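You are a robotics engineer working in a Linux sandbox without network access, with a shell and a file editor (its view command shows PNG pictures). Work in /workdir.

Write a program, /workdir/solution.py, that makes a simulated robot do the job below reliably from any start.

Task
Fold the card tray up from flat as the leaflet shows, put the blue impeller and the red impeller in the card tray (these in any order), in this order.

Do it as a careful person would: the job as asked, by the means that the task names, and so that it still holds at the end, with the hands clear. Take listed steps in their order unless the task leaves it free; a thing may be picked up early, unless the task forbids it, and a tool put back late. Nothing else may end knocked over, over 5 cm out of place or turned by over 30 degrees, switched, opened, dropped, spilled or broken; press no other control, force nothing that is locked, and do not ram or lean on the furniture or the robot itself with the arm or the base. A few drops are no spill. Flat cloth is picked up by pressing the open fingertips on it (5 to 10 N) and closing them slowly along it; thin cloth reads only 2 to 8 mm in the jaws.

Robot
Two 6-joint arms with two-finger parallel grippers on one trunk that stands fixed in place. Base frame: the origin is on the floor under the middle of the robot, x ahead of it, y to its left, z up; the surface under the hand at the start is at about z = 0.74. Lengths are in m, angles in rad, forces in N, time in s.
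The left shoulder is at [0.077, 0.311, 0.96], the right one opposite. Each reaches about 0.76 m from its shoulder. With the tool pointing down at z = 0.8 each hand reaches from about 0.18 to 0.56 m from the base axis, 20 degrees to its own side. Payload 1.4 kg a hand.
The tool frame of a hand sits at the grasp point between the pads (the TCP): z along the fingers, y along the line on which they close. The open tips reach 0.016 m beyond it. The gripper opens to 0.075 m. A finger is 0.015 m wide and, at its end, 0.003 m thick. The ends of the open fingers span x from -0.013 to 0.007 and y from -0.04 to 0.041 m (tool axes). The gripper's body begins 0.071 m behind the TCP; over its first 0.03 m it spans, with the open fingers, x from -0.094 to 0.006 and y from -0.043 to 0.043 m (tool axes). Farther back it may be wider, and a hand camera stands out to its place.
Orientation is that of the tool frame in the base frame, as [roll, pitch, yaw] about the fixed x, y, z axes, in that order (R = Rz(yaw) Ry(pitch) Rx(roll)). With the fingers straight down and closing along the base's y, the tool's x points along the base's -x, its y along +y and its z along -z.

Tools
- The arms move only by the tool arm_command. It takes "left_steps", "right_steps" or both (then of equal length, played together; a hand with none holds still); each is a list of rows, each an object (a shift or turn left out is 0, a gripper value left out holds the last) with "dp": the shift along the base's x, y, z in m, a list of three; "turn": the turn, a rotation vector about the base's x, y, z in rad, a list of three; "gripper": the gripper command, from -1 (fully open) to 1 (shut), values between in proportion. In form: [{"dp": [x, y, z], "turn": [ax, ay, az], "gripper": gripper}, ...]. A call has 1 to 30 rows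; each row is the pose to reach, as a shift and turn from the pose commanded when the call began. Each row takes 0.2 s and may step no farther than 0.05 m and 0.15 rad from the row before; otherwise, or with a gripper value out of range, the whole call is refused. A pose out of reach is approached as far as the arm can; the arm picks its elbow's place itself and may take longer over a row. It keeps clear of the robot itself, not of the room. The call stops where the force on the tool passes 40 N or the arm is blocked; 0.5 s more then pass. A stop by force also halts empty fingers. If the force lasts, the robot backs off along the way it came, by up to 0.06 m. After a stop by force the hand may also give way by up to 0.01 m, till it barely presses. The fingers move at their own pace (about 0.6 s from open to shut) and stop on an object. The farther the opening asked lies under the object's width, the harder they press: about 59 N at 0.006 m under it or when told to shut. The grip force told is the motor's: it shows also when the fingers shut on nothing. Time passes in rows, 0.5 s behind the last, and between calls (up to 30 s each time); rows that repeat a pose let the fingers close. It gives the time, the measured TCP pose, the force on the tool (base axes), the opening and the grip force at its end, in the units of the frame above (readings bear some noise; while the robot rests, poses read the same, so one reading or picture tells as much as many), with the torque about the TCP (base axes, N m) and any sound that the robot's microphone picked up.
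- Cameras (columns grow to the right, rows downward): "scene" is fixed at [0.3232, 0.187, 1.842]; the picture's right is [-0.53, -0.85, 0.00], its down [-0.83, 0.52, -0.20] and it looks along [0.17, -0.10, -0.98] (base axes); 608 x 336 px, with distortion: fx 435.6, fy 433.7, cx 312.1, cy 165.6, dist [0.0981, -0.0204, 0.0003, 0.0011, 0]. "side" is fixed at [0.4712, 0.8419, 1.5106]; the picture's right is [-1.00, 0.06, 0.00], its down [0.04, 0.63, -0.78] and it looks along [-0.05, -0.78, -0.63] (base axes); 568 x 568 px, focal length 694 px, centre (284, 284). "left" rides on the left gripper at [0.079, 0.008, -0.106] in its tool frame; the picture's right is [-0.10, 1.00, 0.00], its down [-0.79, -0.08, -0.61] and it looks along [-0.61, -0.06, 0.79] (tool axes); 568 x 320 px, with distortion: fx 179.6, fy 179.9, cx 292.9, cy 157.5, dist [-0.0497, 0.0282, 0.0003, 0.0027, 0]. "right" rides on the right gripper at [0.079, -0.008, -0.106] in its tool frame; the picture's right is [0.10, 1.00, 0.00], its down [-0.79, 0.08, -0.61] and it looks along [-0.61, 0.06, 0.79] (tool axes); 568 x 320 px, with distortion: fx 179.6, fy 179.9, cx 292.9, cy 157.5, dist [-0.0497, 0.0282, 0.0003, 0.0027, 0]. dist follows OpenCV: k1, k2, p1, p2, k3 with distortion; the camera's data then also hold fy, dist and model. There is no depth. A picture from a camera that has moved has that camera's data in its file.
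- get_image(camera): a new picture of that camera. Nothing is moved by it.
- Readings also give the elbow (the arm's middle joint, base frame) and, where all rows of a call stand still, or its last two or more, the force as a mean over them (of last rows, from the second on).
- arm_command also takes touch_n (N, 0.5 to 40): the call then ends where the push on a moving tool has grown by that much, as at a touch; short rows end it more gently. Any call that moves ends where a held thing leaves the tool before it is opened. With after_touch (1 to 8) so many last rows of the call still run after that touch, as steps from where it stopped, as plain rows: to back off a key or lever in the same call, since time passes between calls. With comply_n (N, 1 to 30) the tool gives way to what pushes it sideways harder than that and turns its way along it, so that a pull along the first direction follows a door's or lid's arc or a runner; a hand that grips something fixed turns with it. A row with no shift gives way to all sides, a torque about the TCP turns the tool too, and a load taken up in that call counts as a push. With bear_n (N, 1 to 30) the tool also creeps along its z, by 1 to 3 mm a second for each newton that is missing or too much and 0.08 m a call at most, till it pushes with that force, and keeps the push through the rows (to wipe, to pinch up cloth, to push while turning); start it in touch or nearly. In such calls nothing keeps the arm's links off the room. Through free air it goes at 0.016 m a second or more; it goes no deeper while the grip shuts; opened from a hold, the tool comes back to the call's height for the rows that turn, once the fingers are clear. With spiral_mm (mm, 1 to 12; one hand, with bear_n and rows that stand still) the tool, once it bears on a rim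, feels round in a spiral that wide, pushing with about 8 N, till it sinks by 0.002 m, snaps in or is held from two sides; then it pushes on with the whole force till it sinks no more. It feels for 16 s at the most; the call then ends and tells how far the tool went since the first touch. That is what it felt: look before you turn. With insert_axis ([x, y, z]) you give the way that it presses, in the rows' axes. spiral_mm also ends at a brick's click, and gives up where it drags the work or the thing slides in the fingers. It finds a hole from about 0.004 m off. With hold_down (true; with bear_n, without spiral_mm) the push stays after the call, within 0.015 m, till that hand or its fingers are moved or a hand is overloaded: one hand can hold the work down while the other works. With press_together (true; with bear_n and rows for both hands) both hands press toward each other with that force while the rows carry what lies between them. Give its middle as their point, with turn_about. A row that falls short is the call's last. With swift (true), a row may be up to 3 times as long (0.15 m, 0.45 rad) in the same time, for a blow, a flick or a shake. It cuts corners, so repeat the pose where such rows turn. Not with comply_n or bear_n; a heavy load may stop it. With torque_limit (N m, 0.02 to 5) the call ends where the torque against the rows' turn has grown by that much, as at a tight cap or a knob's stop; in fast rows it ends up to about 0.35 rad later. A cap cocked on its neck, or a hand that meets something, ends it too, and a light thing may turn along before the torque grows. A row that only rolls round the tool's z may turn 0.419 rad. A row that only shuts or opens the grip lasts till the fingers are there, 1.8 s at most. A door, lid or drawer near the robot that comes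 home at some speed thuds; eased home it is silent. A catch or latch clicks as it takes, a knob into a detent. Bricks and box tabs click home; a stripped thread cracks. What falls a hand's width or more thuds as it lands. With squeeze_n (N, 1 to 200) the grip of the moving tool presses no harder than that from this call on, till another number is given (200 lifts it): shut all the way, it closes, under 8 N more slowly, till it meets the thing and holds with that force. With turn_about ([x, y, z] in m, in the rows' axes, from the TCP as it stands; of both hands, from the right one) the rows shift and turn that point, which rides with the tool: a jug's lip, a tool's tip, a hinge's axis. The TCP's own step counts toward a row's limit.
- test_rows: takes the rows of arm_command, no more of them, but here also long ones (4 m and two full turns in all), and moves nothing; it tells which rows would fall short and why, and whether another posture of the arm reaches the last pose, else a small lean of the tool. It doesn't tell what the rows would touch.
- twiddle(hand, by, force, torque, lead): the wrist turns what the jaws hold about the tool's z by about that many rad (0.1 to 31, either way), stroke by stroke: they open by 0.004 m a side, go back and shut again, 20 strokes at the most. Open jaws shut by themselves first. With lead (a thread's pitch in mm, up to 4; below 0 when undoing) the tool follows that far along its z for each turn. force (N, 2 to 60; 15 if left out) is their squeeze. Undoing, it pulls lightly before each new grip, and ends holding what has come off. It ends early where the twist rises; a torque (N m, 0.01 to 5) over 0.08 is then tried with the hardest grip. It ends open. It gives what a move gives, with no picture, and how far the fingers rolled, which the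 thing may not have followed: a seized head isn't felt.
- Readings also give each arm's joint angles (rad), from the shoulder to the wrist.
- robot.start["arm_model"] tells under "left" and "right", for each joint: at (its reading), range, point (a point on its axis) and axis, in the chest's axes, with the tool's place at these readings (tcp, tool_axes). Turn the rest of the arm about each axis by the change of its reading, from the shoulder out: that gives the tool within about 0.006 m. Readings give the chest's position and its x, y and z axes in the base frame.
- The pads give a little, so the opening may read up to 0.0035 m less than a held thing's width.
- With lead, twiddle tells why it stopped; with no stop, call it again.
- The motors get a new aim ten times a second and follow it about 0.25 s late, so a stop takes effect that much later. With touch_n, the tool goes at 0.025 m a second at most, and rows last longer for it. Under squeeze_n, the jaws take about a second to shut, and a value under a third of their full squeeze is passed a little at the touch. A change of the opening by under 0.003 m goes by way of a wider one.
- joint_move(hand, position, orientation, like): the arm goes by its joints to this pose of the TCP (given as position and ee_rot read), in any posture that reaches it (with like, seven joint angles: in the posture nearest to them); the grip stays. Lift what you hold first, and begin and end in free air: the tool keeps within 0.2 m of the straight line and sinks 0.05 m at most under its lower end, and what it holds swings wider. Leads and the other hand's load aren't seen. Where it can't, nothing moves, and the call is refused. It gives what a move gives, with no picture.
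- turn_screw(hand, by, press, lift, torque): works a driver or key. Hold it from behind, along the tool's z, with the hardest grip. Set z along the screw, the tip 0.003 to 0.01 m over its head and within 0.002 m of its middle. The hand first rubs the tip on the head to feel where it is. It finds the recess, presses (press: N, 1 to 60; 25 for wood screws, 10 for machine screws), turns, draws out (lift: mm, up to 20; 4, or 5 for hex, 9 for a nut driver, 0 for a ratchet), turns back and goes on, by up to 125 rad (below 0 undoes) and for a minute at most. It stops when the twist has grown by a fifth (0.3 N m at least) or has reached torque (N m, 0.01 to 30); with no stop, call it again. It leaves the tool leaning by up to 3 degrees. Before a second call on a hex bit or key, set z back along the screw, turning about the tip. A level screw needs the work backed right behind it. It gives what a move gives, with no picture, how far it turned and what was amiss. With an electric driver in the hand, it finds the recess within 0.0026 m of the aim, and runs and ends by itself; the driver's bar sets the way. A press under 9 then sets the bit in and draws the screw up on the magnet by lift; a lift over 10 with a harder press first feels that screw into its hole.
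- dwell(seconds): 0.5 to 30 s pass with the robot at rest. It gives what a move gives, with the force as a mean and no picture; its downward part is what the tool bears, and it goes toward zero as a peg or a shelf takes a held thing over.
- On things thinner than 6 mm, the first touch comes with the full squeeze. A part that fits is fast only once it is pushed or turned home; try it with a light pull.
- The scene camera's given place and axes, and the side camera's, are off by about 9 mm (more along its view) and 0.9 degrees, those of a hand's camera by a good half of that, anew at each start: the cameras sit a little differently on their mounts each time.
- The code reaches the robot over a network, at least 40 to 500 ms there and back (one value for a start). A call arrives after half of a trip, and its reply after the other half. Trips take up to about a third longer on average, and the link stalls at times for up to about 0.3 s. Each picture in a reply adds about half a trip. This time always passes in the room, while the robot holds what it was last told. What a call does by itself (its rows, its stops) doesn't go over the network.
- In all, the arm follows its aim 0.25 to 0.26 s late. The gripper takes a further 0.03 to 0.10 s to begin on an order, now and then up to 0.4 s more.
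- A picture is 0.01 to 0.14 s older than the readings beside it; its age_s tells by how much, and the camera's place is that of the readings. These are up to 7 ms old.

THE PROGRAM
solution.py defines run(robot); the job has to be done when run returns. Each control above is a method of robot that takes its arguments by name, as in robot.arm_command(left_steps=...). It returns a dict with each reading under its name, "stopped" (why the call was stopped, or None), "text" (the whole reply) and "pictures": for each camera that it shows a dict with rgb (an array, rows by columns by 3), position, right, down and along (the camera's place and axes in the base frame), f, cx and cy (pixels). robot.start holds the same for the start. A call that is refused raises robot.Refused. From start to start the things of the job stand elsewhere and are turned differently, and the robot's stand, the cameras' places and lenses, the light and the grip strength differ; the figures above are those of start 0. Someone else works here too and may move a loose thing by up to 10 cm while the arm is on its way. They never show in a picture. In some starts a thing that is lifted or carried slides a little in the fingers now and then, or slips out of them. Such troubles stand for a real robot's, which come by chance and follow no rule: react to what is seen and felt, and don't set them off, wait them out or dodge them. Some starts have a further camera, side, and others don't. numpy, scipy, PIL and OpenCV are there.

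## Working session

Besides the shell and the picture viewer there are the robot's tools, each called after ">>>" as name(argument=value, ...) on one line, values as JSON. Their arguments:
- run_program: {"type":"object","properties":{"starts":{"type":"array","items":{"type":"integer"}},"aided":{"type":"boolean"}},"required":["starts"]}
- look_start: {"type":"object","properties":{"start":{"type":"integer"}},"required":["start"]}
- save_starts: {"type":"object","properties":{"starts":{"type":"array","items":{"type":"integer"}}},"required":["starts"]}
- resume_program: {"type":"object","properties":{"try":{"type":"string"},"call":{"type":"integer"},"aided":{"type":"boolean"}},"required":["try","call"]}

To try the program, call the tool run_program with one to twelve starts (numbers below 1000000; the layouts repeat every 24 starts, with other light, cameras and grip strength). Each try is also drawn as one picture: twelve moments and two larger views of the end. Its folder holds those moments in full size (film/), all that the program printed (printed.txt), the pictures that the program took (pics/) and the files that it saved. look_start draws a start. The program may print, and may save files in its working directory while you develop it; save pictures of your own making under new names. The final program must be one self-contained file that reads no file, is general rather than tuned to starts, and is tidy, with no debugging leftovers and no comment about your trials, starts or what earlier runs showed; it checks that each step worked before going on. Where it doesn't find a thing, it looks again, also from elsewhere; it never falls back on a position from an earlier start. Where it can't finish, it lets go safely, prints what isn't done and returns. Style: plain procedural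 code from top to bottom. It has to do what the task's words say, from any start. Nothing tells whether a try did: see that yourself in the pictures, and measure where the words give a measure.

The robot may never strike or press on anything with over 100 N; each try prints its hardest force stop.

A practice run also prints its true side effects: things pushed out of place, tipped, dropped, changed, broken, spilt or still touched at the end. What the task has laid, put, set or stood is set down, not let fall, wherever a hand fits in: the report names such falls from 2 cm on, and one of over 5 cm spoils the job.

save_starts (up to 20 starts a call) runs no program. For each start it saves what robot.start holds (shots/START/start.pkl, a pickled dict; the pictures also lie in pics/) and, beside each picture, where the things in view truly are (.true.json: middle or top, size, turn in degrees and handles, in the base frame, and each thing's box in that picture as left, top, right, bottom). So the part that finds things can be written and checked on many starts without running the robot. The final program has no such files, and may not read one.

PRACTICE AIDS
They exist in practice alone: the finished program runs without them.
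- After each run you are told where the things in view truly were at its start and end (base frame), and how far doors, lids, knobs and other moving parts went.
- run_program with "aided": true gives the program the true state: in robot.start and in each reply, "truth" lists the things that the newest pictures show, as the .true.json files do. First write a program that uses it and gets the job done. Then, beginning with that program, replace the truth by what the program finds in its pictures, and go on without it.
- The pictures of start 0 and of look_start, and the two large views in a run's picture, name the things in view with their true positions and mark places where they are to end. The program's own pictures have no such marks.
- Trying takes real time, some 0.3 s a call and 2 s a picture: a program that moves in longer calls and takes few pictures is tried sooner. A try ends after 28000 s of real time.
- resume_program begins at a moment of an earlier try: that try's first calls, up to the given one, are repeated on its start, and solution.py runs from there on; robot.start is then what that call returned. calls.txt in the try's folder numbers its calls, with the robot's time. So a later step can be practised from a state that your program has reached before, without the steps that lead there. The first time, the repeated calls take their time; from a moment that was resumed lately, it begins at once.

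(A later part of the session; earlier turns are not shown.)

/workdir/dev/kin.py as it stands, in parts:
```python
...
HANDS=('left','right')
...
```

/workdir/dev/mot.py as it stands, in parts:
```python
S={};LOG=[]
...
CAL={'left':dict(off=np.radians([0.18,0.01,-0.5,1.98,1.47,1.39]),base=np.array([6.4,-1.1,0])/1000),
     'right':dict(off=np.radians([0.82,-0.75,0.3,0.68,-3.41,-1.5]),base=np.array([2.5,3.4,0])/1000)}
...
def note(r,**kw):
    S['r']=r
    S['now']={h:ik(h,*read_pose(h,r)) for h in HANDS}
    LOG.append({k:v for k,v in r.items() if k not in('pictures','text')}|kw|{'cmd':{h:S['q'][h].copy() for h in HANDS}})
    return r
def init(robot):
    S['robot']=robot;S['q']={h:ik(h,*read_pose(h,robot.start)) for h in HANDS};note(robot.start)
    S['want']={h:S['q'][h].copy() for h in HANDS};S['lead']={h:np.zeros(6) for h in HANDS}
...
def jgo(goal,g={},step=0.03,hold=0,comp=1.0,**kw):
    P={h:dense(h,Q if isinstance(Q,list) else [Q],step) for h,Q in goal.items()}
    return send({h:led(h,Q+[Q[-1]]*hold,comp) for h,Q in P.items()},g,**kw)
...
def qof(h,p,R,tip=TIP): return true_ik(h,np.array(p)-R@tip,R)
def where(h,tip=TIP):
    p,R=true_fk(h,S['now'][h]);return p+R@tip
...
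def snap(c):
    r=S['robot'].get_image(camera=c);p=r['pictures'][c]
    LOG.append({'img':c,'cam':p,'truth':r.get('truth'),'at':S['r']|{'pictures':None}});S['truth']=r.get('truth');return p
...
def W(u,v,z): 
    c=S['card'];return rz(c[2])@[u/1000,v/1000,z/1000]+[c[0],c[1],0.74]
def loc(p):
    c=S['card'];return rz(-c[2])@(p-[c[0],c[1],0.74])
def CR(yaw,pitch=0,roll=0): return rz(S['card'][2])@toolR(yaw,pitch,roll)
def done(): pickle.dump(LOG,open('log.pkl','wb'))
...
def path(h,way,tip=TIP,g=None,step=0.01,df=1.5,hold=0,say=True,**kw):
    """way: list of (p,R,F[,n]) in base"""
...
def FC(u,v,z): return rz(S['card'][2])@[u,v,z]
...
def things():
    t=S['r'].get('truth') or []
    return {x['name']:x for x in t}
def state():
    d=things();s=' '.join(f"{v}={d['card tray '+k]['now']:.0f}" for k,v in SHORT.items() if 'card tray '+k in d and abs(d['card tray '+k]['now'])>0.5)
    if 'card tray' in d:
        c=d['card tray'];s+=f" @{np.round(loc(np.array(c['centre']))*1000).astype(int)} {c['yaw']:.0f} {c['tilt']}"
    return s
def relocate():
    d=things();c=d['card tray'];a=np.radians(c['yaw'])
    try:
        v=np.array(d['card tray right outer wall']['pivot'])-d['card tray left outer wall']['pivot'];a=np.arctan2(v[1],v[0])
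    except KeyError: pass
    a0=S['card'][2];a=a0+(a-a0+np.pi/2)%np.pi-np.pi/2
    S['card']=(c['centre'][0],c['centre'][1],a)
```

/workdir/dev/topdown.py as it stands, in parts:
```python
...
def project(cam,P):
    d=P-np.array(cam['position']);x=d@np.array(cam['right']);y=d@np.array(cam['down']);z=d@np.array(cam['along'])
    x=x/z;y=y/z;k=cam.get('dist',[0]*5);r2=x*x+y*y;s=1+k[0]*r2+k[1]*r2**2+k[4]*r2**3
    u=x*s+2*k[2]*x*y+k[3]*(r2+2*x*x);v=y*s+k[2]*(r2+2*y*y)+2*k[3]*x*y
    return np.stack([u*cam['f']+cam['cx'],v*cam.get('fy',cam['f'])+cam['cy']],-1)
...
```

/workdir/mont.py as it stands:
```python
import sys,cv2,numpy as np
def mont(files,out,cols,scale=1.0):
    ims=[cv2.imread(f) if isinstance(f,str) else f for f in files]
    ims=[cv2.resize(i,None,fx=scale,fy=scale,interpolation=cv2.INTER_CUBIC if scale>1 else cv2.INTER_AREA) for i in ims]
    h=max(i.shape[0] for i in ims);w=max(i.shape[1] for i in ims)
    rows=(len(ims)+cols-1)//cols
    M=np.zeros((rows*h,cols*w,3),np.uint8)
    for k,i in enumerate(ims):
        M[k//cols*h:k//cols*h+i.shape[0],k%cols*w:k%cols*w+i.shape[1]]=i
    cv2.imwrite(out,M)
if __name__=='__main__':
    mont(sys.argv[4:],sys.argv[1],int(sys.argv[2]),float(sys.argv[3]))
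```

View /workdir/start0/pics/000_side.png

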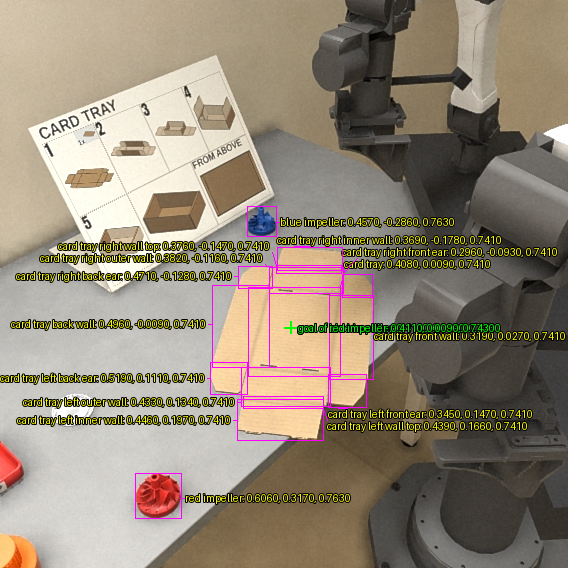

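```bash
cd /workdir; cat runs/008_start3/printed.txt | tail -30; cat runs/007_start16/printed.txt | cut -c1-160 | tail -60; cat dev/topdown.py
```

```text
r t5 want [0. 0. 3.] is [ 5.5 -2.   2.8] F [-1.2 -0.2 -9.6]  @[0 0 1] 45 0
r t8 want [ -0. -50.   3.] is [  1.7 -50.7   5.2] F [-0.4 -3.  -6. ]  @[ -2 -26   1] 45 0
r t9 want [  1.7 -50.7  35.2] is [  1.2 -51.   35.2] F [0.5 0.  2.9]  @[ -1 -28   1] 45 0
(0.415, 0.013, np.float64(-2.3526102761500525))
r t13 want [50. 35.  3.] is [51.9 32.9  1.8] F [ -0.5   0.3 -17.7]  @[0 0 1] 45 0
[[ 0.7046  0.3548  0.6146]
 [ 0.7096 -0.3523 -0.6102]
 [ 0.      0.866  -0.5   ]]
Traceback (most recent call last):
  File "solution.py", line 186, in run
    jgo({'left':qof('left',W(U,-160,40),R,tip)},{'left':-1})
                ~~~^^^^^^^^^^^^^^^^^^^^^^^^^^^
  File "solution.py", line 107, in qof
    def qof(h,p,R,tip=TIP): return true_ik(h,np.array(p)-R@tip,R)
                                   ~~~~~~~^^^^^^^^^^^^^^^^^^^^^^^
  File "solution.py", line 62, in true_ik
    if (q<LOW).any() or (q>HIGH).any(): raise ValueError(f'limit {h} {p} {q}')
                                        ^^^^^^^^^^^^^^^^^^^^^^^^^^^^^^^^^^^^^^
ValueError: limit left [0.3338 0.1514 0.8205] [-0.5085  0.5285  3.0752 -1.5079 -0.2365 -1.7101]
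l t7 want [-70.  25.   3.] is [-74.6  15.2  -6.8] F [  0.3   0.2 -26.6]  @[0 0 1] 90 0
tilt 50 7
r t14 want [  20. -124.    2.] is [  25.1 -127.3    3.3] F [-0.5  3.  -6. ]  @[0 0 1] 90 0
r t15 want [  20. -119.    2.] is [  23.5 -117.2    4. ] F [-0.7  8.4 -6.1]  @[0 1 1] 91 0
r t17 want [  20. -119.    2.] is [  23.5 -116.8    4.5] F [-1.   8.6 -4.3]  @[0 1 1] 91 0
r t18 want [  20. -119.    2.] is [  23.5 -116.5    5.3] F [-1.   8.7 -2.4]  @[0 1 1] 91 0
r t19 want [  20. -119.    2.] is [  23.7 -116.3    5.3] F [-1.1  8.6 -1.3]  @[0 1 1] 91 0
r t20 want [  20. -119.    2.] is [  24.3 -115.     5.7] F [-1.1  8.2 -0.5]  @[0 2 1] 91 0
r t22 want [  20. -119.    2.] is [  24.6 -114.7    5.9] F [-1.2  8.2  0.5]  @[0 2 1] 91 0
r t23 want [  20. -119.    2.] is [  25.2 -113.9    7. ] F [-1.3  8.4  0.8] B=1 @[0 3 1] 92 0
r t25 want [  20. -135.   30.] is [  23.4 -135.1   31.8] F [-0.3 -0.8  0.3] B=1 @[0 3 1] 92 0
tilt 35 7
r t28 want [  20. -124.    2.] is [  23.  -127.9    2.6] F [-0.1  2.4 -7. ] B=1 @[0 0 1] 92 0
r t30 want [  20. -119.    2.] is [  19.8 -115.1    3.8] F [-0.2  7.4 -6. ]  @[0 2 1] 93 0
r t31 want [  20. -119.    2.] is [  19.7 -114.7    4. ] F [-0.3  7.6 -4.5]  @[0 2 1] 93 0
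r t32 want [  20. -119.    2.] is [  19.9 -113.8    4.4] F [-0.4  7.3 -2.2]  @[0 2 1] 93 0
r t34 want [  20. -119.    2.] is [  19.9 -113.8    4.3] F [-0.4  7.3 -1.2]  @[0 2 1] 93 0
r t35 want [  20. -119.    2.] is [  19.  -113.3    5.1] F [-0.3  7.4 -0.5]  @[0 3 1] 93 0
r t36 want [  20. -119.    2.] is [  18.1 -112.1    5.7] F [-0.2  7.   0.7]  @[0 4 1] 94 0
r t38 want [  20. -119.    2.] is [  8.2 -79.7  22.2] F [0.1 0.3 2.3] Lo=1 @[0 5 1] 94 0
r t40 want [  20. -135.   30.] is [  24.2 -133.7   31. ] F [-0.3 -1.9  2.6] Lo=1 @[0 5 1] 94 0
tilt 62 5
   ** ["right hand out of reach, approached as far as the arm can: row 5 (row 5: the arm would meet the robot's body; short by 0.004 m and 0.0 rad)"]
r t43 want [  20. -124.    2.] is [  18.8 -122.8    5. ] F [-0.4  1.4 -3.1] Lo=1 @[0 0 1] 94 0
r t44 want [  20. -119.    2.] is [  19.9 -118.2    6.4] F [-0.6  7.3 -5. ] Lo=1 @[0 0 1] 94 0
r t46 want [  20. -119.    2.] is [  19.9 -118.1    6.8] F [-0.7  7.5 -3.2] Lo=1 @[0 0 1] 94 0
r t47 want [  20. -119.    2.] is [  20.6 -117.2    7.9] F [-0.9  7.6 -1.7] B=1 @[0 1 1] 95 0
r t48 want [  20. -119.    2.] is [  21.6 -115.9   10.1] F [-1.2  7.8 -1.4] B=3 @[0 1 1] 95 0
r t50 want [  20. -119.    2.] is [  22.6 -114.7   12. ] F [-1.3  7.7 -1.2] B=5 @[0 2 1] 95 0
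r t51 want [  20. -119.    2.] is [  22.6 -114.4   12.6] F [-1.5  7.8 -0.1] B=5 @[0 2 1] 95 0
r t52 want [  20. -119.    2.] is [  23.5 -112.8   15.2] F [-1.6  7.8 -0. ] B=7 @[0 4 1] 96 0
r t54 want [  20. -135.   30.] is [  17.3 -129.2   47.3] F [-0.8 -0.2 -1.9]  @[0 4 1] 96 0
tilt 15 7
   ** ['right hand out of reach, approached as far as the arm can: row 5 (row 5: the arm would meet the other arm; short by 0.007 m and 0.0 rad)']
r t58 want [  20. -124.    2.] is [  16.4 -120.7   25.2] F [ -0.2   3.  -18.8]  @[0 0 1] 96 0
   ** ['right hand out of reach, approached as far as the arm can: row 4 (row 4: the arm would meet the other arm; short by 0.013 m and 0.035 rad)', 'the right 
r t59 want [  20. -119.    2.] is [  17.2 -106.2   26.6] F [ -0.5   7.8 -15.3]  @[0 0 1] 96 0
   ** ['the right forearm leant on something, up to 6 N']
r t60 want [  20. -119.    2.] is [  17.7 -104.6   27.1] F [ -0.7   7.7 -14. ]  @[0 0 1] 96 0
r t62 want [  20. -135.   30.] is [  20.6 -146.8   52.7] F [ -0.1   3.7 -12.8]  @[0 0 1] 96 0
l t64 want [-73.3  13.4  -6.7] is [-69.9  22.6   4.1] F [  3.    3.1 -13.8]  @[0 0 1] 96 0
r t67 want [  60. -150.  120.] is [  58.3 -160.   144.1] F [-0.4  1.6 -9.4]  @[0 0 1] 96 0
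l t71 want [ -84.9 -116.6    3. ] is [ -80.4 -111.7    7.2] F [-1.1 -3.3 -3.4]  @[-11 -95   1] 109 0
import pickle,json,numpy as np,cv2,sys
sys.path.insert(0,'.')
from mont import mont
def project(cam,P):
    d=P-np.array(cam['position']);x=d@np.array(cam['right']);y=d@np.array(cam['down']);z=d@np.array(cam['along'])
    x=x/z;y=y/z;k=cam.get('dist',[0]*5);r2=x*x+y*y;s=1+k[0]*r2+k[1]*r2**2+k[4]*r2**3
    u=x*s+2*k[2]*x*y+k[3]*(r2+2*x*x);v=y*s+k[2]*(r2+2*y*y)+2*k[3]*x*y
    return np.stack([u*cam['f']+cam['cx'],v*cam.get('fy',cam['f'])+cam['cy']],-1)
if __name__=='__main__':
  ims=[]
  for s in range(24):
    st=pickle.load(open(f'shots/{s}/start.pkl','rb'));cam=st['pictures']['scene']
    X,Y=np.meshgrid(np.arange(0.95,0.0,-0.0025),np.arange(0.55,-0.6,-0.0025),indexing='ij')
    uv=project(cam,np.stack([X,Y,0*X+0.74],-1)).astype(np.float32)
    im=cv2.remap(cam['rgb'][...,::-1].copy(),uv[...,0],uv[...,1],cv2.INTER_LINEAR)
    px=lambda x,y:(int((0.55-y)/0.0025),int((0.95-x)/0.0025))
    for x in np.arange(0.1,0.9,0.1):
        for y in np.arange(-0.5,0.55,0.1): cv2.circle(im,px(x,y),1,(0,255,255),-1)
    cv2.circle(im,px(0.4,0),3,(0,0,255),-1)
    for y in(0.3,-0.3): cv2.circle(im,px(0.06,y),int(0.5/0.0025),(0,255,0),1)
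    cv2.putText(im,str(s),(5,25),0,1,(0,255,0),2)
    ims.append(im)
  mont(ims[:12],'v/a.png',4);mont(ims[12:],'v/b.png',4)
```

View /workdir/runs/008_start3/film.png

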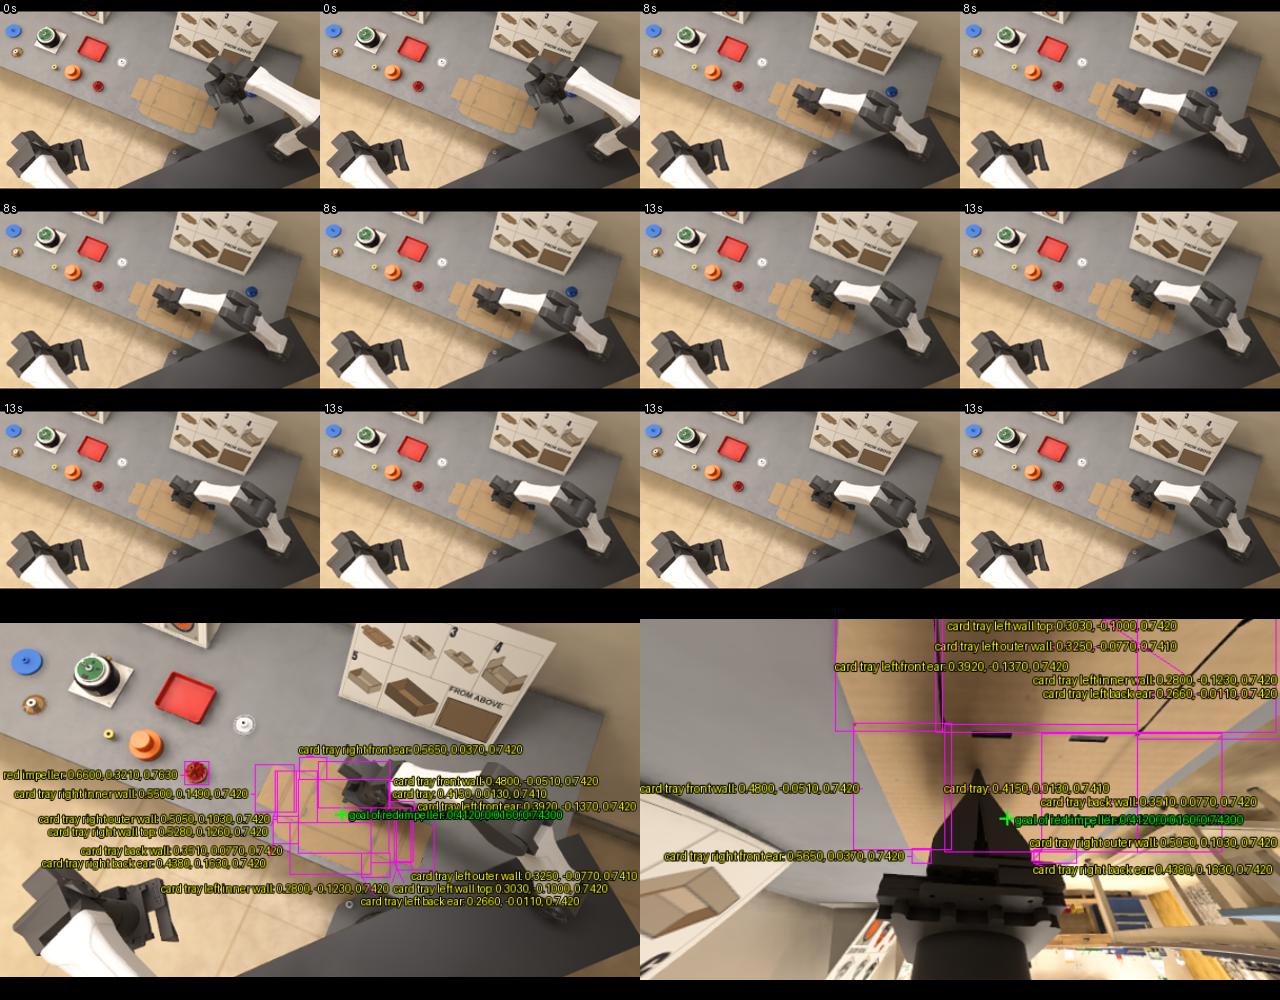

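```bash
cd /workdir; cat > /tmp/t.py <<'E'
import pickle,numpy as np,cv2,sys
sys.path.insert(0,'dev');sys.path.insert(0,'.')
from topdown import project
st=pickle.load(open('shots/3/start.pkl','rb'))
ims=[]
for c in ('scene','side'):
    cam=st['pictures'][c]
    U,V=np.meshgrid(np.arange(-0.3,0.3,0.001),np.arange(0.3,-0.3,-0.001))
    a=np.radians(-135);X=0.434+U*np.cos(a)-V*np.sin(a);Y=-0.007+U*np.sin(a)+V*np.cos(a)
    uv=project(cam,np.stack([X,Y,0*X+0.74],-1)).astype(np.float32)
    im=cv2.remap(cam['rgb'][...,::-1].copy(),uv[...,0],uv[...,1],cv2.INTER_LINEAR)
    for k in range(0,600,50):
        for j in range(0,600,50): cv2.circle(im,(k,j),1,(0,255,255),-1)
    ims.append(im)
cv2.imwrite('v/a.png',np.hstack(ims))
E
python3 /tmp/t.py
```

```text
(no output)
```

View /workdir/v/a.png

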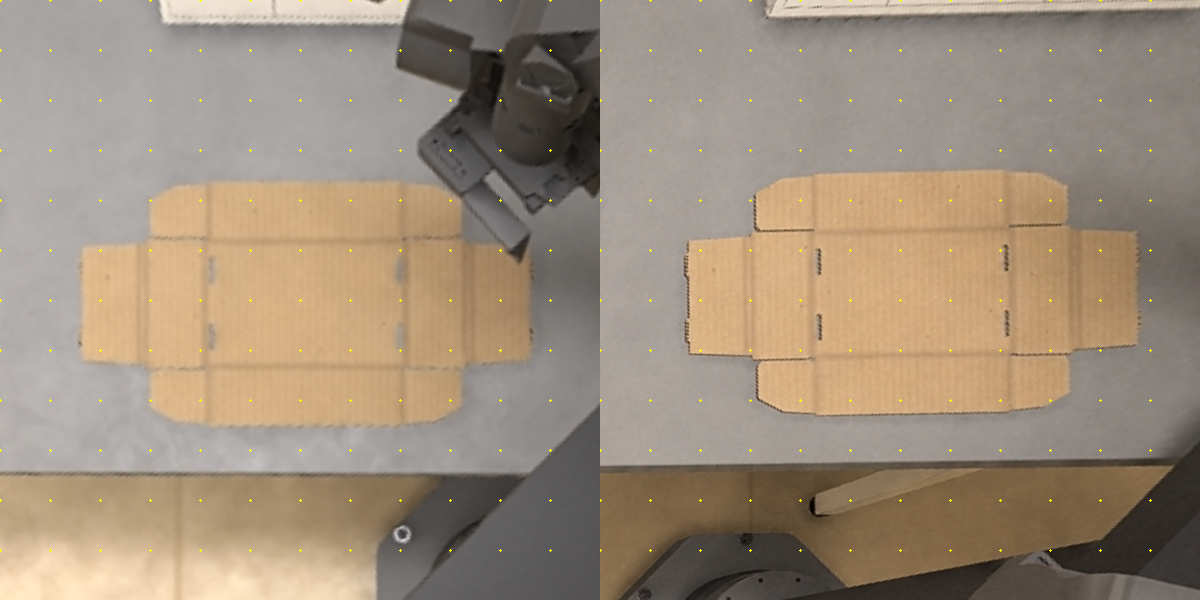

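```bash
cd /workdir/dev; cat > e6.py <<'E'
def run(robot):
    for h in HANDS: CAL[h]=dict(off=np.zeros(6),base=np.zeros(3))
    init(robot);S['card']=(0.434,-0.007,np.radians(-135))
    try:
        RR=CR(180,20)
        jgo({'right':qof('right',W(0,0,80),RR)},{'right':1})
        path('right',[(W(0,0,10),RR,Z),(W(0,0,3),RR,FC(0,0,-9))],df=3)
        for k in range(4):
            e=loc(np.array(things()['card tray']['centre']))*1000;d=np.array([-40,-88,0])-e;d[2]=0
            if np.hypot(*d[:2])<8:break
            p=loc(where('right'))*1000+d;n=d/np.linalg.norm(d)
            path('right',[(W(p[0],p[1],3),RR,FC(4*n[0],4*n[1],-9))],step=0.005)
        path('right',[(where('right')+[0,0,0.03],RR,Z)])
        relocate();print(S['card'])
        path('right',[(W(60,35,20),RR,Z),(W(60,35,3),RR,Z),(W(60,35,3),RR,FC(0,0,-15))],df=3)
        R=CR(0,0,50);tip=np.array([-0.001,-0.0375,0.016]);U=-50
        print(R@[0,1,0],R@[0,0,1])
        if (R@tip)[2]>(R@(tip*[1,-1,1]))[2]:tip=tip*[1,-1,1]
        jgo({'left':qof('left',W(U,-145,40),R,tip)},{'left':-1})
        path('left',[(W(U,-140,-25),R,Z),(W(U,-105,-25),R,Z)],tip)
        snap('left');snap('side')
        def arc(a,r=45):
            c,s=np.cos(np.radians(a)),np.sin(np.radians(a));return W(U,-61.5-r*c,1.5+r*s)
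        for a in (-20,-10,0,10,20,30,40,25,10,-10,-20,40,60,80,100,70,40,20,0):
            path('left',[(arc(a),R,Z,2)],tip,step=0.005)
            if a in (40,100):snap('left')
        path('left',[(arc(a),R,Z,2) for a in (20,40,60,80,100)],tip,step=0.005)
        for a in (120,140,160):
            path('left',[(arc(a),R,Z,2)],tip,step=0.005)
        snap('side')
        for a in (140,120,100,80,60,40,20):
            path('left',[(arc(a),R,Z,2)],tip,step=0.005)
        for k in range(3):
            note(robot.dwell(seconds=4));print(state())
        snap('side')
    finally: done()
E
cat kin.py mot.py e6.py > ../solution.py
cat > /tmp/t.py <<'E'
import sys;sys.path.insert(0,'/workdir')
from solution import *
for h in HANDS: CAL[h]=dict(off=np.zeros(6),base=np.zeros(3))
S['card']=(0.434,-0.007,np.radians(-135));c=W(-40,-88,0);print(c);print(qof('right',c,CR(180,20)));S['card']=(c[0],c[1],np.radians(-135))
print(qof('right',W(60,35,3),CR(180,20)))
R=CR(0,0,50);tip=np.array([-0.001,-0.0375,0.016]);U=-50
print(R)
if (R@tip)[2]>(R@(tip*[1,-1,1]))[2]:tip=tip*[1,-1,1]
for p in (W(U,-145,40),W(U,-140,-25),W(U,-60,45),W(U,-20,20)):print(qof('left',p,R,tip))
E
python3 /tmp/t.py
```

```text
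[0.4001 0.0835 0.74  ]
[ 0.8481  0.9709  1.2882  0.5192 -0.0215 -0.0589]
[0.7754 0.7582 1.6896 0.3311 0.0034 0.0094]
[[ 0.7071  0.4545  0.5417]
 [ 0.7071 -0.4545 -0.5417]
 [ 0.      0.766  -0.6428]]
[-0.1682  0.0979  3.0198 -0.7598 -0.4608 -1.9987]
[-0.1856  0.7632  2.971  -1.3828 -0.4486 -1.985 ]
[-0.3768  0.2599  2.7347 -0.6981 -0.3102 -1.8422]
[-0.4347  0.4699  2.5882 -0.7741 -0.2671 -1.8017]
```

>>> run_program(starts=[3], aided=true)

```text
start 3: the program ran to its end; ended at 89 s after 51 calls; force stops 0; side effects: sample tray is still touched; picture: runs/009_start3/film.png
truly, at the start (base frame, m): card tray middle [0.434, -0.007, 0.741], turned 45.0 degrees; blue impeller middle [0.337, -0.393, 0.763], turned -112.0 degrees; card tray inside top [0.431, -0.004, 0.743], turned 45.0 degrees; red impeller middle [0.66, 0.321, 0.763], turned 128.0 degrees; card tray left inner wall middle [0.299, -0.143, 0.741], turned to 0.0 degrees (shut 90.0, open 0.0); card tray left wall top middle [0.321, -0.121, 0.741], turned to 0.0 degrees (shut 90.0, open 0.0); card tray left outer wall middle [0.344, -0.098, 0.741], turned to 0.0 degrees (shut 90.0, open 0.0); card tray left front ear middle [0.411, -0.157, 0.741], turned to 0.0 degrees (shut 90.0, open 0.0); card tray left back ear middle [0.284, -0.031, 0.741], turned to 0.0 degrees (shut 90.0, open 0.0); card tray front wall middle [0.498, -0.071, 0.741], turned to 0.0 degrees (shut 90.0, open 0.0); card tray back wall middle [0.369, 0.057, 0.741], turned to 0.0 degrees (shut 90.0, open 0.0); card tray right outer wall middle [0.523, 0.084, 0.741], turned to 0.0 degrees (shut 90.0, open 0.0); leaflet middle [0.646, -0.318, 0.873], turned -135.0 degrees; card tray right front ear middle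 [0.583, 0.017, 0.741], turned to 0.0 degrees (shut 90.0, open 0.0); card tray right back ear middle [0.456, 0.143, 0.741], turned to 0.0 degrees (shut 90.0, open 0.0); card tray right wall top middle [0.546, 0.107, 0.741], turned to 0.0 degrees (shut 90.0, open 0.0)
truly, at the end (base frame, m): card tray middle [0.413, 0.072, 0.741], turned 39.0 degrees; blue impeller middle [0.337, -0.393, 0.763], turned -112.0 degrees; card tray inside top [0.411, 0.075, 0.743], turned 39.0 degrees; red impeller middle [0.66, 0.321, 0.763], turned 128.0 degrees; card tray back wall middle [0.356, 0.143, 0.742], turned to -0.0 degrees (shut 90.0, open 0.0); card tray left front ear middle [0.374, -0.074, 0.742], turned to 0.8 degrees (shut 90.0, open 0.0); card tray left outer wall middle [0.314, -0.008, 0.742], turned to 0.8 degrees (shut 90.0, open 0.0); card tray front wall middle [0.47, 0.002, 0.742], turned to 1.3 degrees (shut 90.0, open 0.0); card tray right back ear middle [0.452, 0.218, 0.742], turned to 1.2 degrees (shut 90.0, open 0.0); card tray left wall top middle [0.289, -0.028, 0.742], turned to -0.0 degrees (shut 90.0, open 0.0); card tray left inner wall middle [0.264, -0.048, 0.743], turned to -0.0 degrees (shut 90.0, open 0.0); card tray right outer wall middle [0.513, 0.152, 0.742], turned to 0.1 degrees (shut 90.0, open 0.0); card tray left back ear middle [0.262, 0.065, 0.742], turned to 0.4 degrees (shut 90.0, open 0.0); card tray right wall top middle [0.538, 0.173, 0.742], turned to 0.0 degrees (shut 90.0, open 0.0); card tray right inner wall middle [0.562, 0.193, 0.742], turned to 0.0 degrees (shut 90.0, open 0.0); card tray right front ear middle [0.565, 0.08, 0.742], turned to -0.0 degrees (shut 90.0, open 0.0)
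truly, parts that move: card tray left inner wall turns from 90 (shut) to 0 (open) degrees: 0 at the start, 0 to 0 on the way, -0 at the end; card tray left wall top turns from 90 (shut) to 0 (open) degrees: 0 at the start, 0 to 0 on the way, -0 at the end; card tray left outer wall turns from 90 (shut) to 0 (open) degrees: 0 at the start, 0 to 1.1 on the way, 0.8 at the end; card tray left front ear turns from 90 (shut) to 0 (open) degrees: 0 at the start, 0 to 0.8 on the way, 0.8 at the end; card tray left back ear turns from 90 (shut) to 0 (open) degrees: 0 at the start, 0 to 0.4 on the way, 0.4 at the end; card tray front wall turns from 90 (shut) to 0 (open) degrees: 0 at the start, 0 to 3.2 on the way, 1.3 at the end; card tray back wall turns from 90 (shut) to 0 (open) degrees: 0 at the start, -8.9 to 9.5 on the way, -0 at the end; card tray right outer wall turns from 90 (shut) to 0 (open) degrees: 0 at the start, 0 to 0.2 on the way, 0.1 at the end
1.3] F [ 1.  -0.7  3.2] F=1 B=3 @[0 0 1] 45 0
l t39 want [ -50.  -105.8    9.3] is [ -48.6 -111.1    5.9] F [ 0.2 -0.3  1.6] F=1 B=1 @[0 0 1] 45 0
l t40 want [ -50.  -105.8   -6.3] is [ -50.6 -106.4   -7.3] F [-0.7  2.2 -1.5] F=1 B=1 @[0 0 1] 45 0
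l t41 want [ -50.  -103.8  -13.9] is [ -49.9 -103.7  -15.5] F [-1.   2.1 -2.3] F=1 B=1 @[0 0 1] 45 0
l t44 want [-50.  -96.   30.4] is [ -47.5 -107.4   20.6] F [-0.2  1.2  0.7] F=2 B=8 @[0 0 4] 45 2
l t46 want [-50.  -84.   40.5] is [ -47.8 -106.4   23.3] F [ 0.   3.  -0.2] F=3 B=9 Lo=1 @[0 0 4] 45 3
l t47 want [-50.  -69.3  45.8] is [ -52.7 -101.2   24.1] F [1.6 3.7 1.3] F=3 B=9 Lo=1 @[-1  3  5] 43 3
l t49 want [-50.  -53.7  45.8] is [-60.6 -91.5  21.1] F [ 1.5  7.2 -3. ] F=2 B=10 Lo=1 @[-4 10  4] 40 2
l t51 want [-50.  -76.9  43.8] is [-53.2 -96.4  29.6] F [ 4.  -3.   9.1] F=3 B=9 Lo=1 @[-4 10  5] 40 3
l t52 want [-50.  -96.   30.4] is [-49.2 -99.4  27.2] F [ 0.7 -0.9  1.7] F=1 Lo=1 @[-4 10  1] 40 0
l t54 want [ -50.  -103.8   16.9] is [ -48.5 -105.3   18.7] F [-1.1  2.6 -3.1] F=1 Lo=1 @[-4 10  2] 40 0
l t55 want [ -50.  -106.5    1.5] is [ -48.3 -104.4   15.2] F [ -4.1  10.2 -12.8] F=2 B=-9 lf=1 rb=1 Lo=1 @[-5 11  4] 39 2
l t60 want [-50.  -53.7  45.8] is [-50.1 -54.   44.6] F [-1.8  4.2 -5.5] F=1 lf=1 rb=1 Lo=1 @[-4 11  1] 39 0
l t62 want [-50.  -39.   40.5] is [-49.  -39.6  38.3] F [-1.6  3.9 -4.3] F=1 lf=1 rb=1 Lo=1 @[-4 11  1] 39 0
l t63 want [-50.  -27.   30.4] is [-49.5 -27.5  28.6] F [-1.3  3.3 -3.4] F=1 lf=1 rb=1 Lo=1 @[-4 11  1] 39 0
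l t64 want [-50.  -19.2  16.9] is [-50.9 -16.1  21.1] F [-2.1  5.7 -6.5] F=1 lf=1 rb=1 Lo=1 @[-4 11  1] 39 0
l t66 want [-50.  -27.   30.4] is [-49.4 -28.4  30.6] F [ 0.8 -1.7  1.4] F=1 lf=1 rb=1 Lo=1 @[-4 11  1] 39 0
l t68 want [-50.  -39.   40.5] is [-50.  -40.5  41.1] F [ 0.9 -1.6  1.5] F=1 lf=1 rb=1 Lo=1 @[-4 11  1] 39 0
l t69 want [-50.  -53.7  45.8] is [-49.6 -55.   46.8] F [ 1.  -1.8  2. ] F=1 lf=1 rb=1 Lo=1 @[-4 11  1] 39 0
l t70 want [-50.  -69.3  45.8] is [-49.  -71.1  46.1] F [ 1.4 -2.9  4.3] F=1 lf=1 rb=1 Lo=1 @[-4 11  1] 39 0
l t72 want [-50.  -84.   40.5] is [-49.  -84.9  41.9] F [ 0.2 -0.3  0.2] F=1 lf=1 rb=1 Lo=1 @[-4 11  1] 39 0
l t74 want [-50.  -96.   30.4] is [-48.5 -98.9  27.8] F [ 0.8 -0.8  1.6] F=1 lf=1 rb=1 Lo=1 @[-4 11  1] 39 0
l t75 want [ -50.  -103.8   16.9] is [ -48.5 -106.7   14.2] F [ 0.8 -0.8  1.2] F=1 lf=1 rb=1 Lo=1 @[-4 11  1] 39 0
F=1 lf=1 rb=1 Lo=1 @[-4 11  1] 39 0
F=1 lf=1 rb=1 Lo=1 @[-4 11  1] 39 0
F=1 lf=1 rb=1 Lo=1 @[-4 11  1] 39 0
```

```bash
cd /workdir; cut -c1-150 runs/009_start3/printed.txt | head -40; ls runs/009_start3/pics; python3 mont.py v/a.png 3 1 runs/009_start3/pics/*.png
```

```text
r t5 want [0. 0. 3.] is [ 6.  -2.3  3.1] F [ -1.9  -0.1 -13.7]  @[0 0 1] 45 0
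r t10 want [-34.  -90.3   3. ] is [-29.1 -84.3   5.4] F [ -3.1  -4.5 -12.1]  @[-25 -57   1] 45 0
r t12 want [ -43.6 -115.7    3. ] is [ -39.9 -109.9    5.7] F [ -3.   -4.4 -12. ]  @[-34 -75   1] 45 0
r t13 want [ -46.  -122.9    3. ] is [ -43.2 -117.8    6. ] F [ -3.1  -4.3 -12.3]  @[-37 -81   1] 45 0
r t14 want [ -46.4 -125.2    3. ] is [ -43.4 -119.4    5.9] F [ -2.9  -4.4 -11.9]  @[-37 -81   1] 45 0
r t16 want [ -43.4 -119.4   35.9] is [ -45.1 -118.3   37.4] F [-0. -0.  1.]  @[-37 -82   1] 45 0
(0.402, 0.077, np.float64(-2.356194490192345))
r t20 want [60. 35.  3.] is [62.4 33.1  3.2] F [ -1.1   0.2 -18.5]  @[0 0 1] 45 0
[ 0.4545 -0.4545  0.766 ] [ 0.5417 -0.5417 -0.6428]
l t28 want [ -50. -105.  -25.] is [ -50.8 -103.1  -22.8] F [-0.8  1.6 -1.7]  @[0 0 1] 45 0
l t30 want [ -50.  -103.8  -13.9] is [ -48.9 -105.5  -14.7] F [ 0.4 -1.4  0.7]  @[0 0 1] 45 0
l t31 want [ -50.  -105.8   -6.3] is [ -49.8 -108.3   -7.1] F [ 0.6 -1.2  0.8]  @[0 0 1] 45 0
l t32 want [ -50.  -106.5    1.5] is [ -49.7 -109.1    2. ] F [ 0.5 -0.5  0.5]  @[0 0 1] 45 0
l t33 want [ -50.  -105.8    9.3] is [ -47.7 -109.6    7.5] F [ 0.5 -1.   1. ] B=2 @[0 0 1] 45 0
l t34 want [ -50.  -103.8   16.9] is [ -47.5 -111.2   11.1] F [-1.1  2.6 -2.1] B=3 @[0 0 1] 45 0
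l t35 want [ -50.  -100.5   24. ] is [ -47.3 -111.1   14.5] F [-0.4  1.7 -0.3] B=6 @[0 0 2] 45 0
l t36 want [-50.  -96.   30.4] is [ -47.7 -110.6   18.1] F [0.1 1.4 0.9] F=1 B=8 @[0 0 2] 45 1
l t38 want [ -50.  -102.3   20.5] is [ -47.9 -113.    11.3] F [ 1.  -0.7  3.2] F=1 B=3 @[0 0 1] 45 0
l t39 want [ -50.  -105.8    9.3] is [ -48.6 -111.1    5.9] F [ 0.2 -0.3  1.6] F=1 B=1 @[0 0 1] 45 0
l t40 want [ -50.  -105.8   -6.3] is [ -50.6 -106.4   -7.3] F [-0.7  2.2 -1.5] F=1 B=1 @[0 0 1] 45 0
l t41 want [ -50.  -103.8  -13.9] is [ -49.9 -103.7  -15.5] F [-1.   2.1 -2.3] F=1 B=1 @[0 0 1] 45 0
l t44 want [-50.  -96.   30.4] is [ -47.5 -107.4   20.6] F [-0.2  1.2  0.7] F=2 B=8 @[0 0 4] 45 2
l t46 want [-50.  -84.   40.5] is [ -47.8 -106.4   23.3] F [ 0.   3.  -0.2] F=3 B=9 Lo=1 @[0 0 4] 45 3
l t47 want [-50.  -69.3  45.8] is [ -52.7 -101.2   24.1] F [1.6 3.7 1.3] F=3 B=9 Lo=1 @[-1  3  5] 43 3
l t49 want [-50.  -53.7  45.8] is [-60.6 -91.5  21.1] F [ 1.5  7.2 -3. ] F=2 B=10 Lo=1 @[-4 10  4] 40 2
l t51 want [-50.  -76.9  43.8] is [-53.2 -96.4  29.6] F [ 4.  -3.   9.1] F=3 B=9 Lo=1 @[-4 10  5] 40 3
l t52 want [-50.  -96.   30.4] is [-49.2 -99.4  27.2] F [ 0.7 -0.9  1.7] F=1 Lo=1 @[-4 10  1] 40 0
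l t54 want [ -50.  -103.8   16.9] is [ -48.5 -105.3   18.7] F [-1.1  2.6 -3.1] F=1 Lo=1 @[-4 10  2] 40 0
l t55 want [ -50.  -106.5    1.5] is [ -48.3 -104.4   15.2] F [ -4.1  10.2 -12.8] F=2 B=-9 lf=1 rb=1 Lo=1 @[-5 11  4] 39 2
l t60 want [-50.  -53.7  45.8] is [-50.1 -54.   44.6] F [-1.8  4.2 -5.5] F=1 lf=1 rb=1 Lo=1 @[-4 11  1] 39 0
l t62 want [-50.  -39.   40.5] is [-49.  -39.6  38.3] F [-1.6  3.9 -4.3] F=1 lf=1 rb=1 Lo=1 @[-4 11  1] 39 0
l t63 want [-50.  -27.   30.4] is [-49.5 -27.5  28.6] F [-1.3  3.3 -3.4] F=1 lf=1 rb=1 Lo=1 @[-4 11  1] 39 0
l t64 want [-50.  -19.2  16.9] is [-50.9 -16.1  21.1] F [-2.1  5.7 -6.5] F=1 lf=1 rb=1 Lo=1 @[-4 11  1] 39 0
l t66 want [-50.  -27.   30.4] is [-49.4 -28.4  30.6] F [ 0.8 -1.7  1.4] F=1 lf=1 rb=1 Lo=1 @[-4 11  1] 39 0
l t68 want [-50.  -39.   40.5] is [-50.  -40.5  41.1] F [ 0.9 -1.6  1.5] F=1 lf=1 rb=1 Lo=1 @[-4 11  1] 39 0
l t69 want [-50.  -53.7  45.8] is [-49.6 -55.   46.8] F [ 1.  -1.8  2. ] F=1 lf=1 rb=1 Lo=1 @[-4 11  1] 39 0
l t70 want [-50.  -69.3  45.8] is [-49.  -71.1  46.1] F [ 1.4 -2.9  4.3] F=1 lf=1 rb=1 Lo=1 @[-4 11  1] 39 0
l t72 want [-50.  -84.   40.5] is [-49.  -84.9  41.9] F [ 0.2 -0.3  0.2] F=1 lf=1 rb=1 Lo=1 @[-4 11  1] 39 0
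l t74 want [-50.  -96.   30.4] is [-48.5 -98.9  27.8] F [ 0.8 -0.8  1.6] F=1 lf=1 rb=1 Lo=1 @[-4 11  1] 39 0
l t75 want [ -50.  -103.8   16.9] is [ -48.5 -106.7   14.2] F [ 0.8 -0.8  1.2] F=1 lf=1 rb=1 Lo=1 @[-4 11  1] 39 0
000_left.json
000_left.png
000_right.json
000_right.png
000_scene.json
000_scene.png
000_side.json
000_side.png
015_left.json
015_left.png
016_side.json
016_side.png
026_left.json
026_left.png
033_left.json
033_left.png
038_left.json
038_left.png
041_left.json
041_left.png
050_side.json
050_side.png
065_side.json
065_side.png
```

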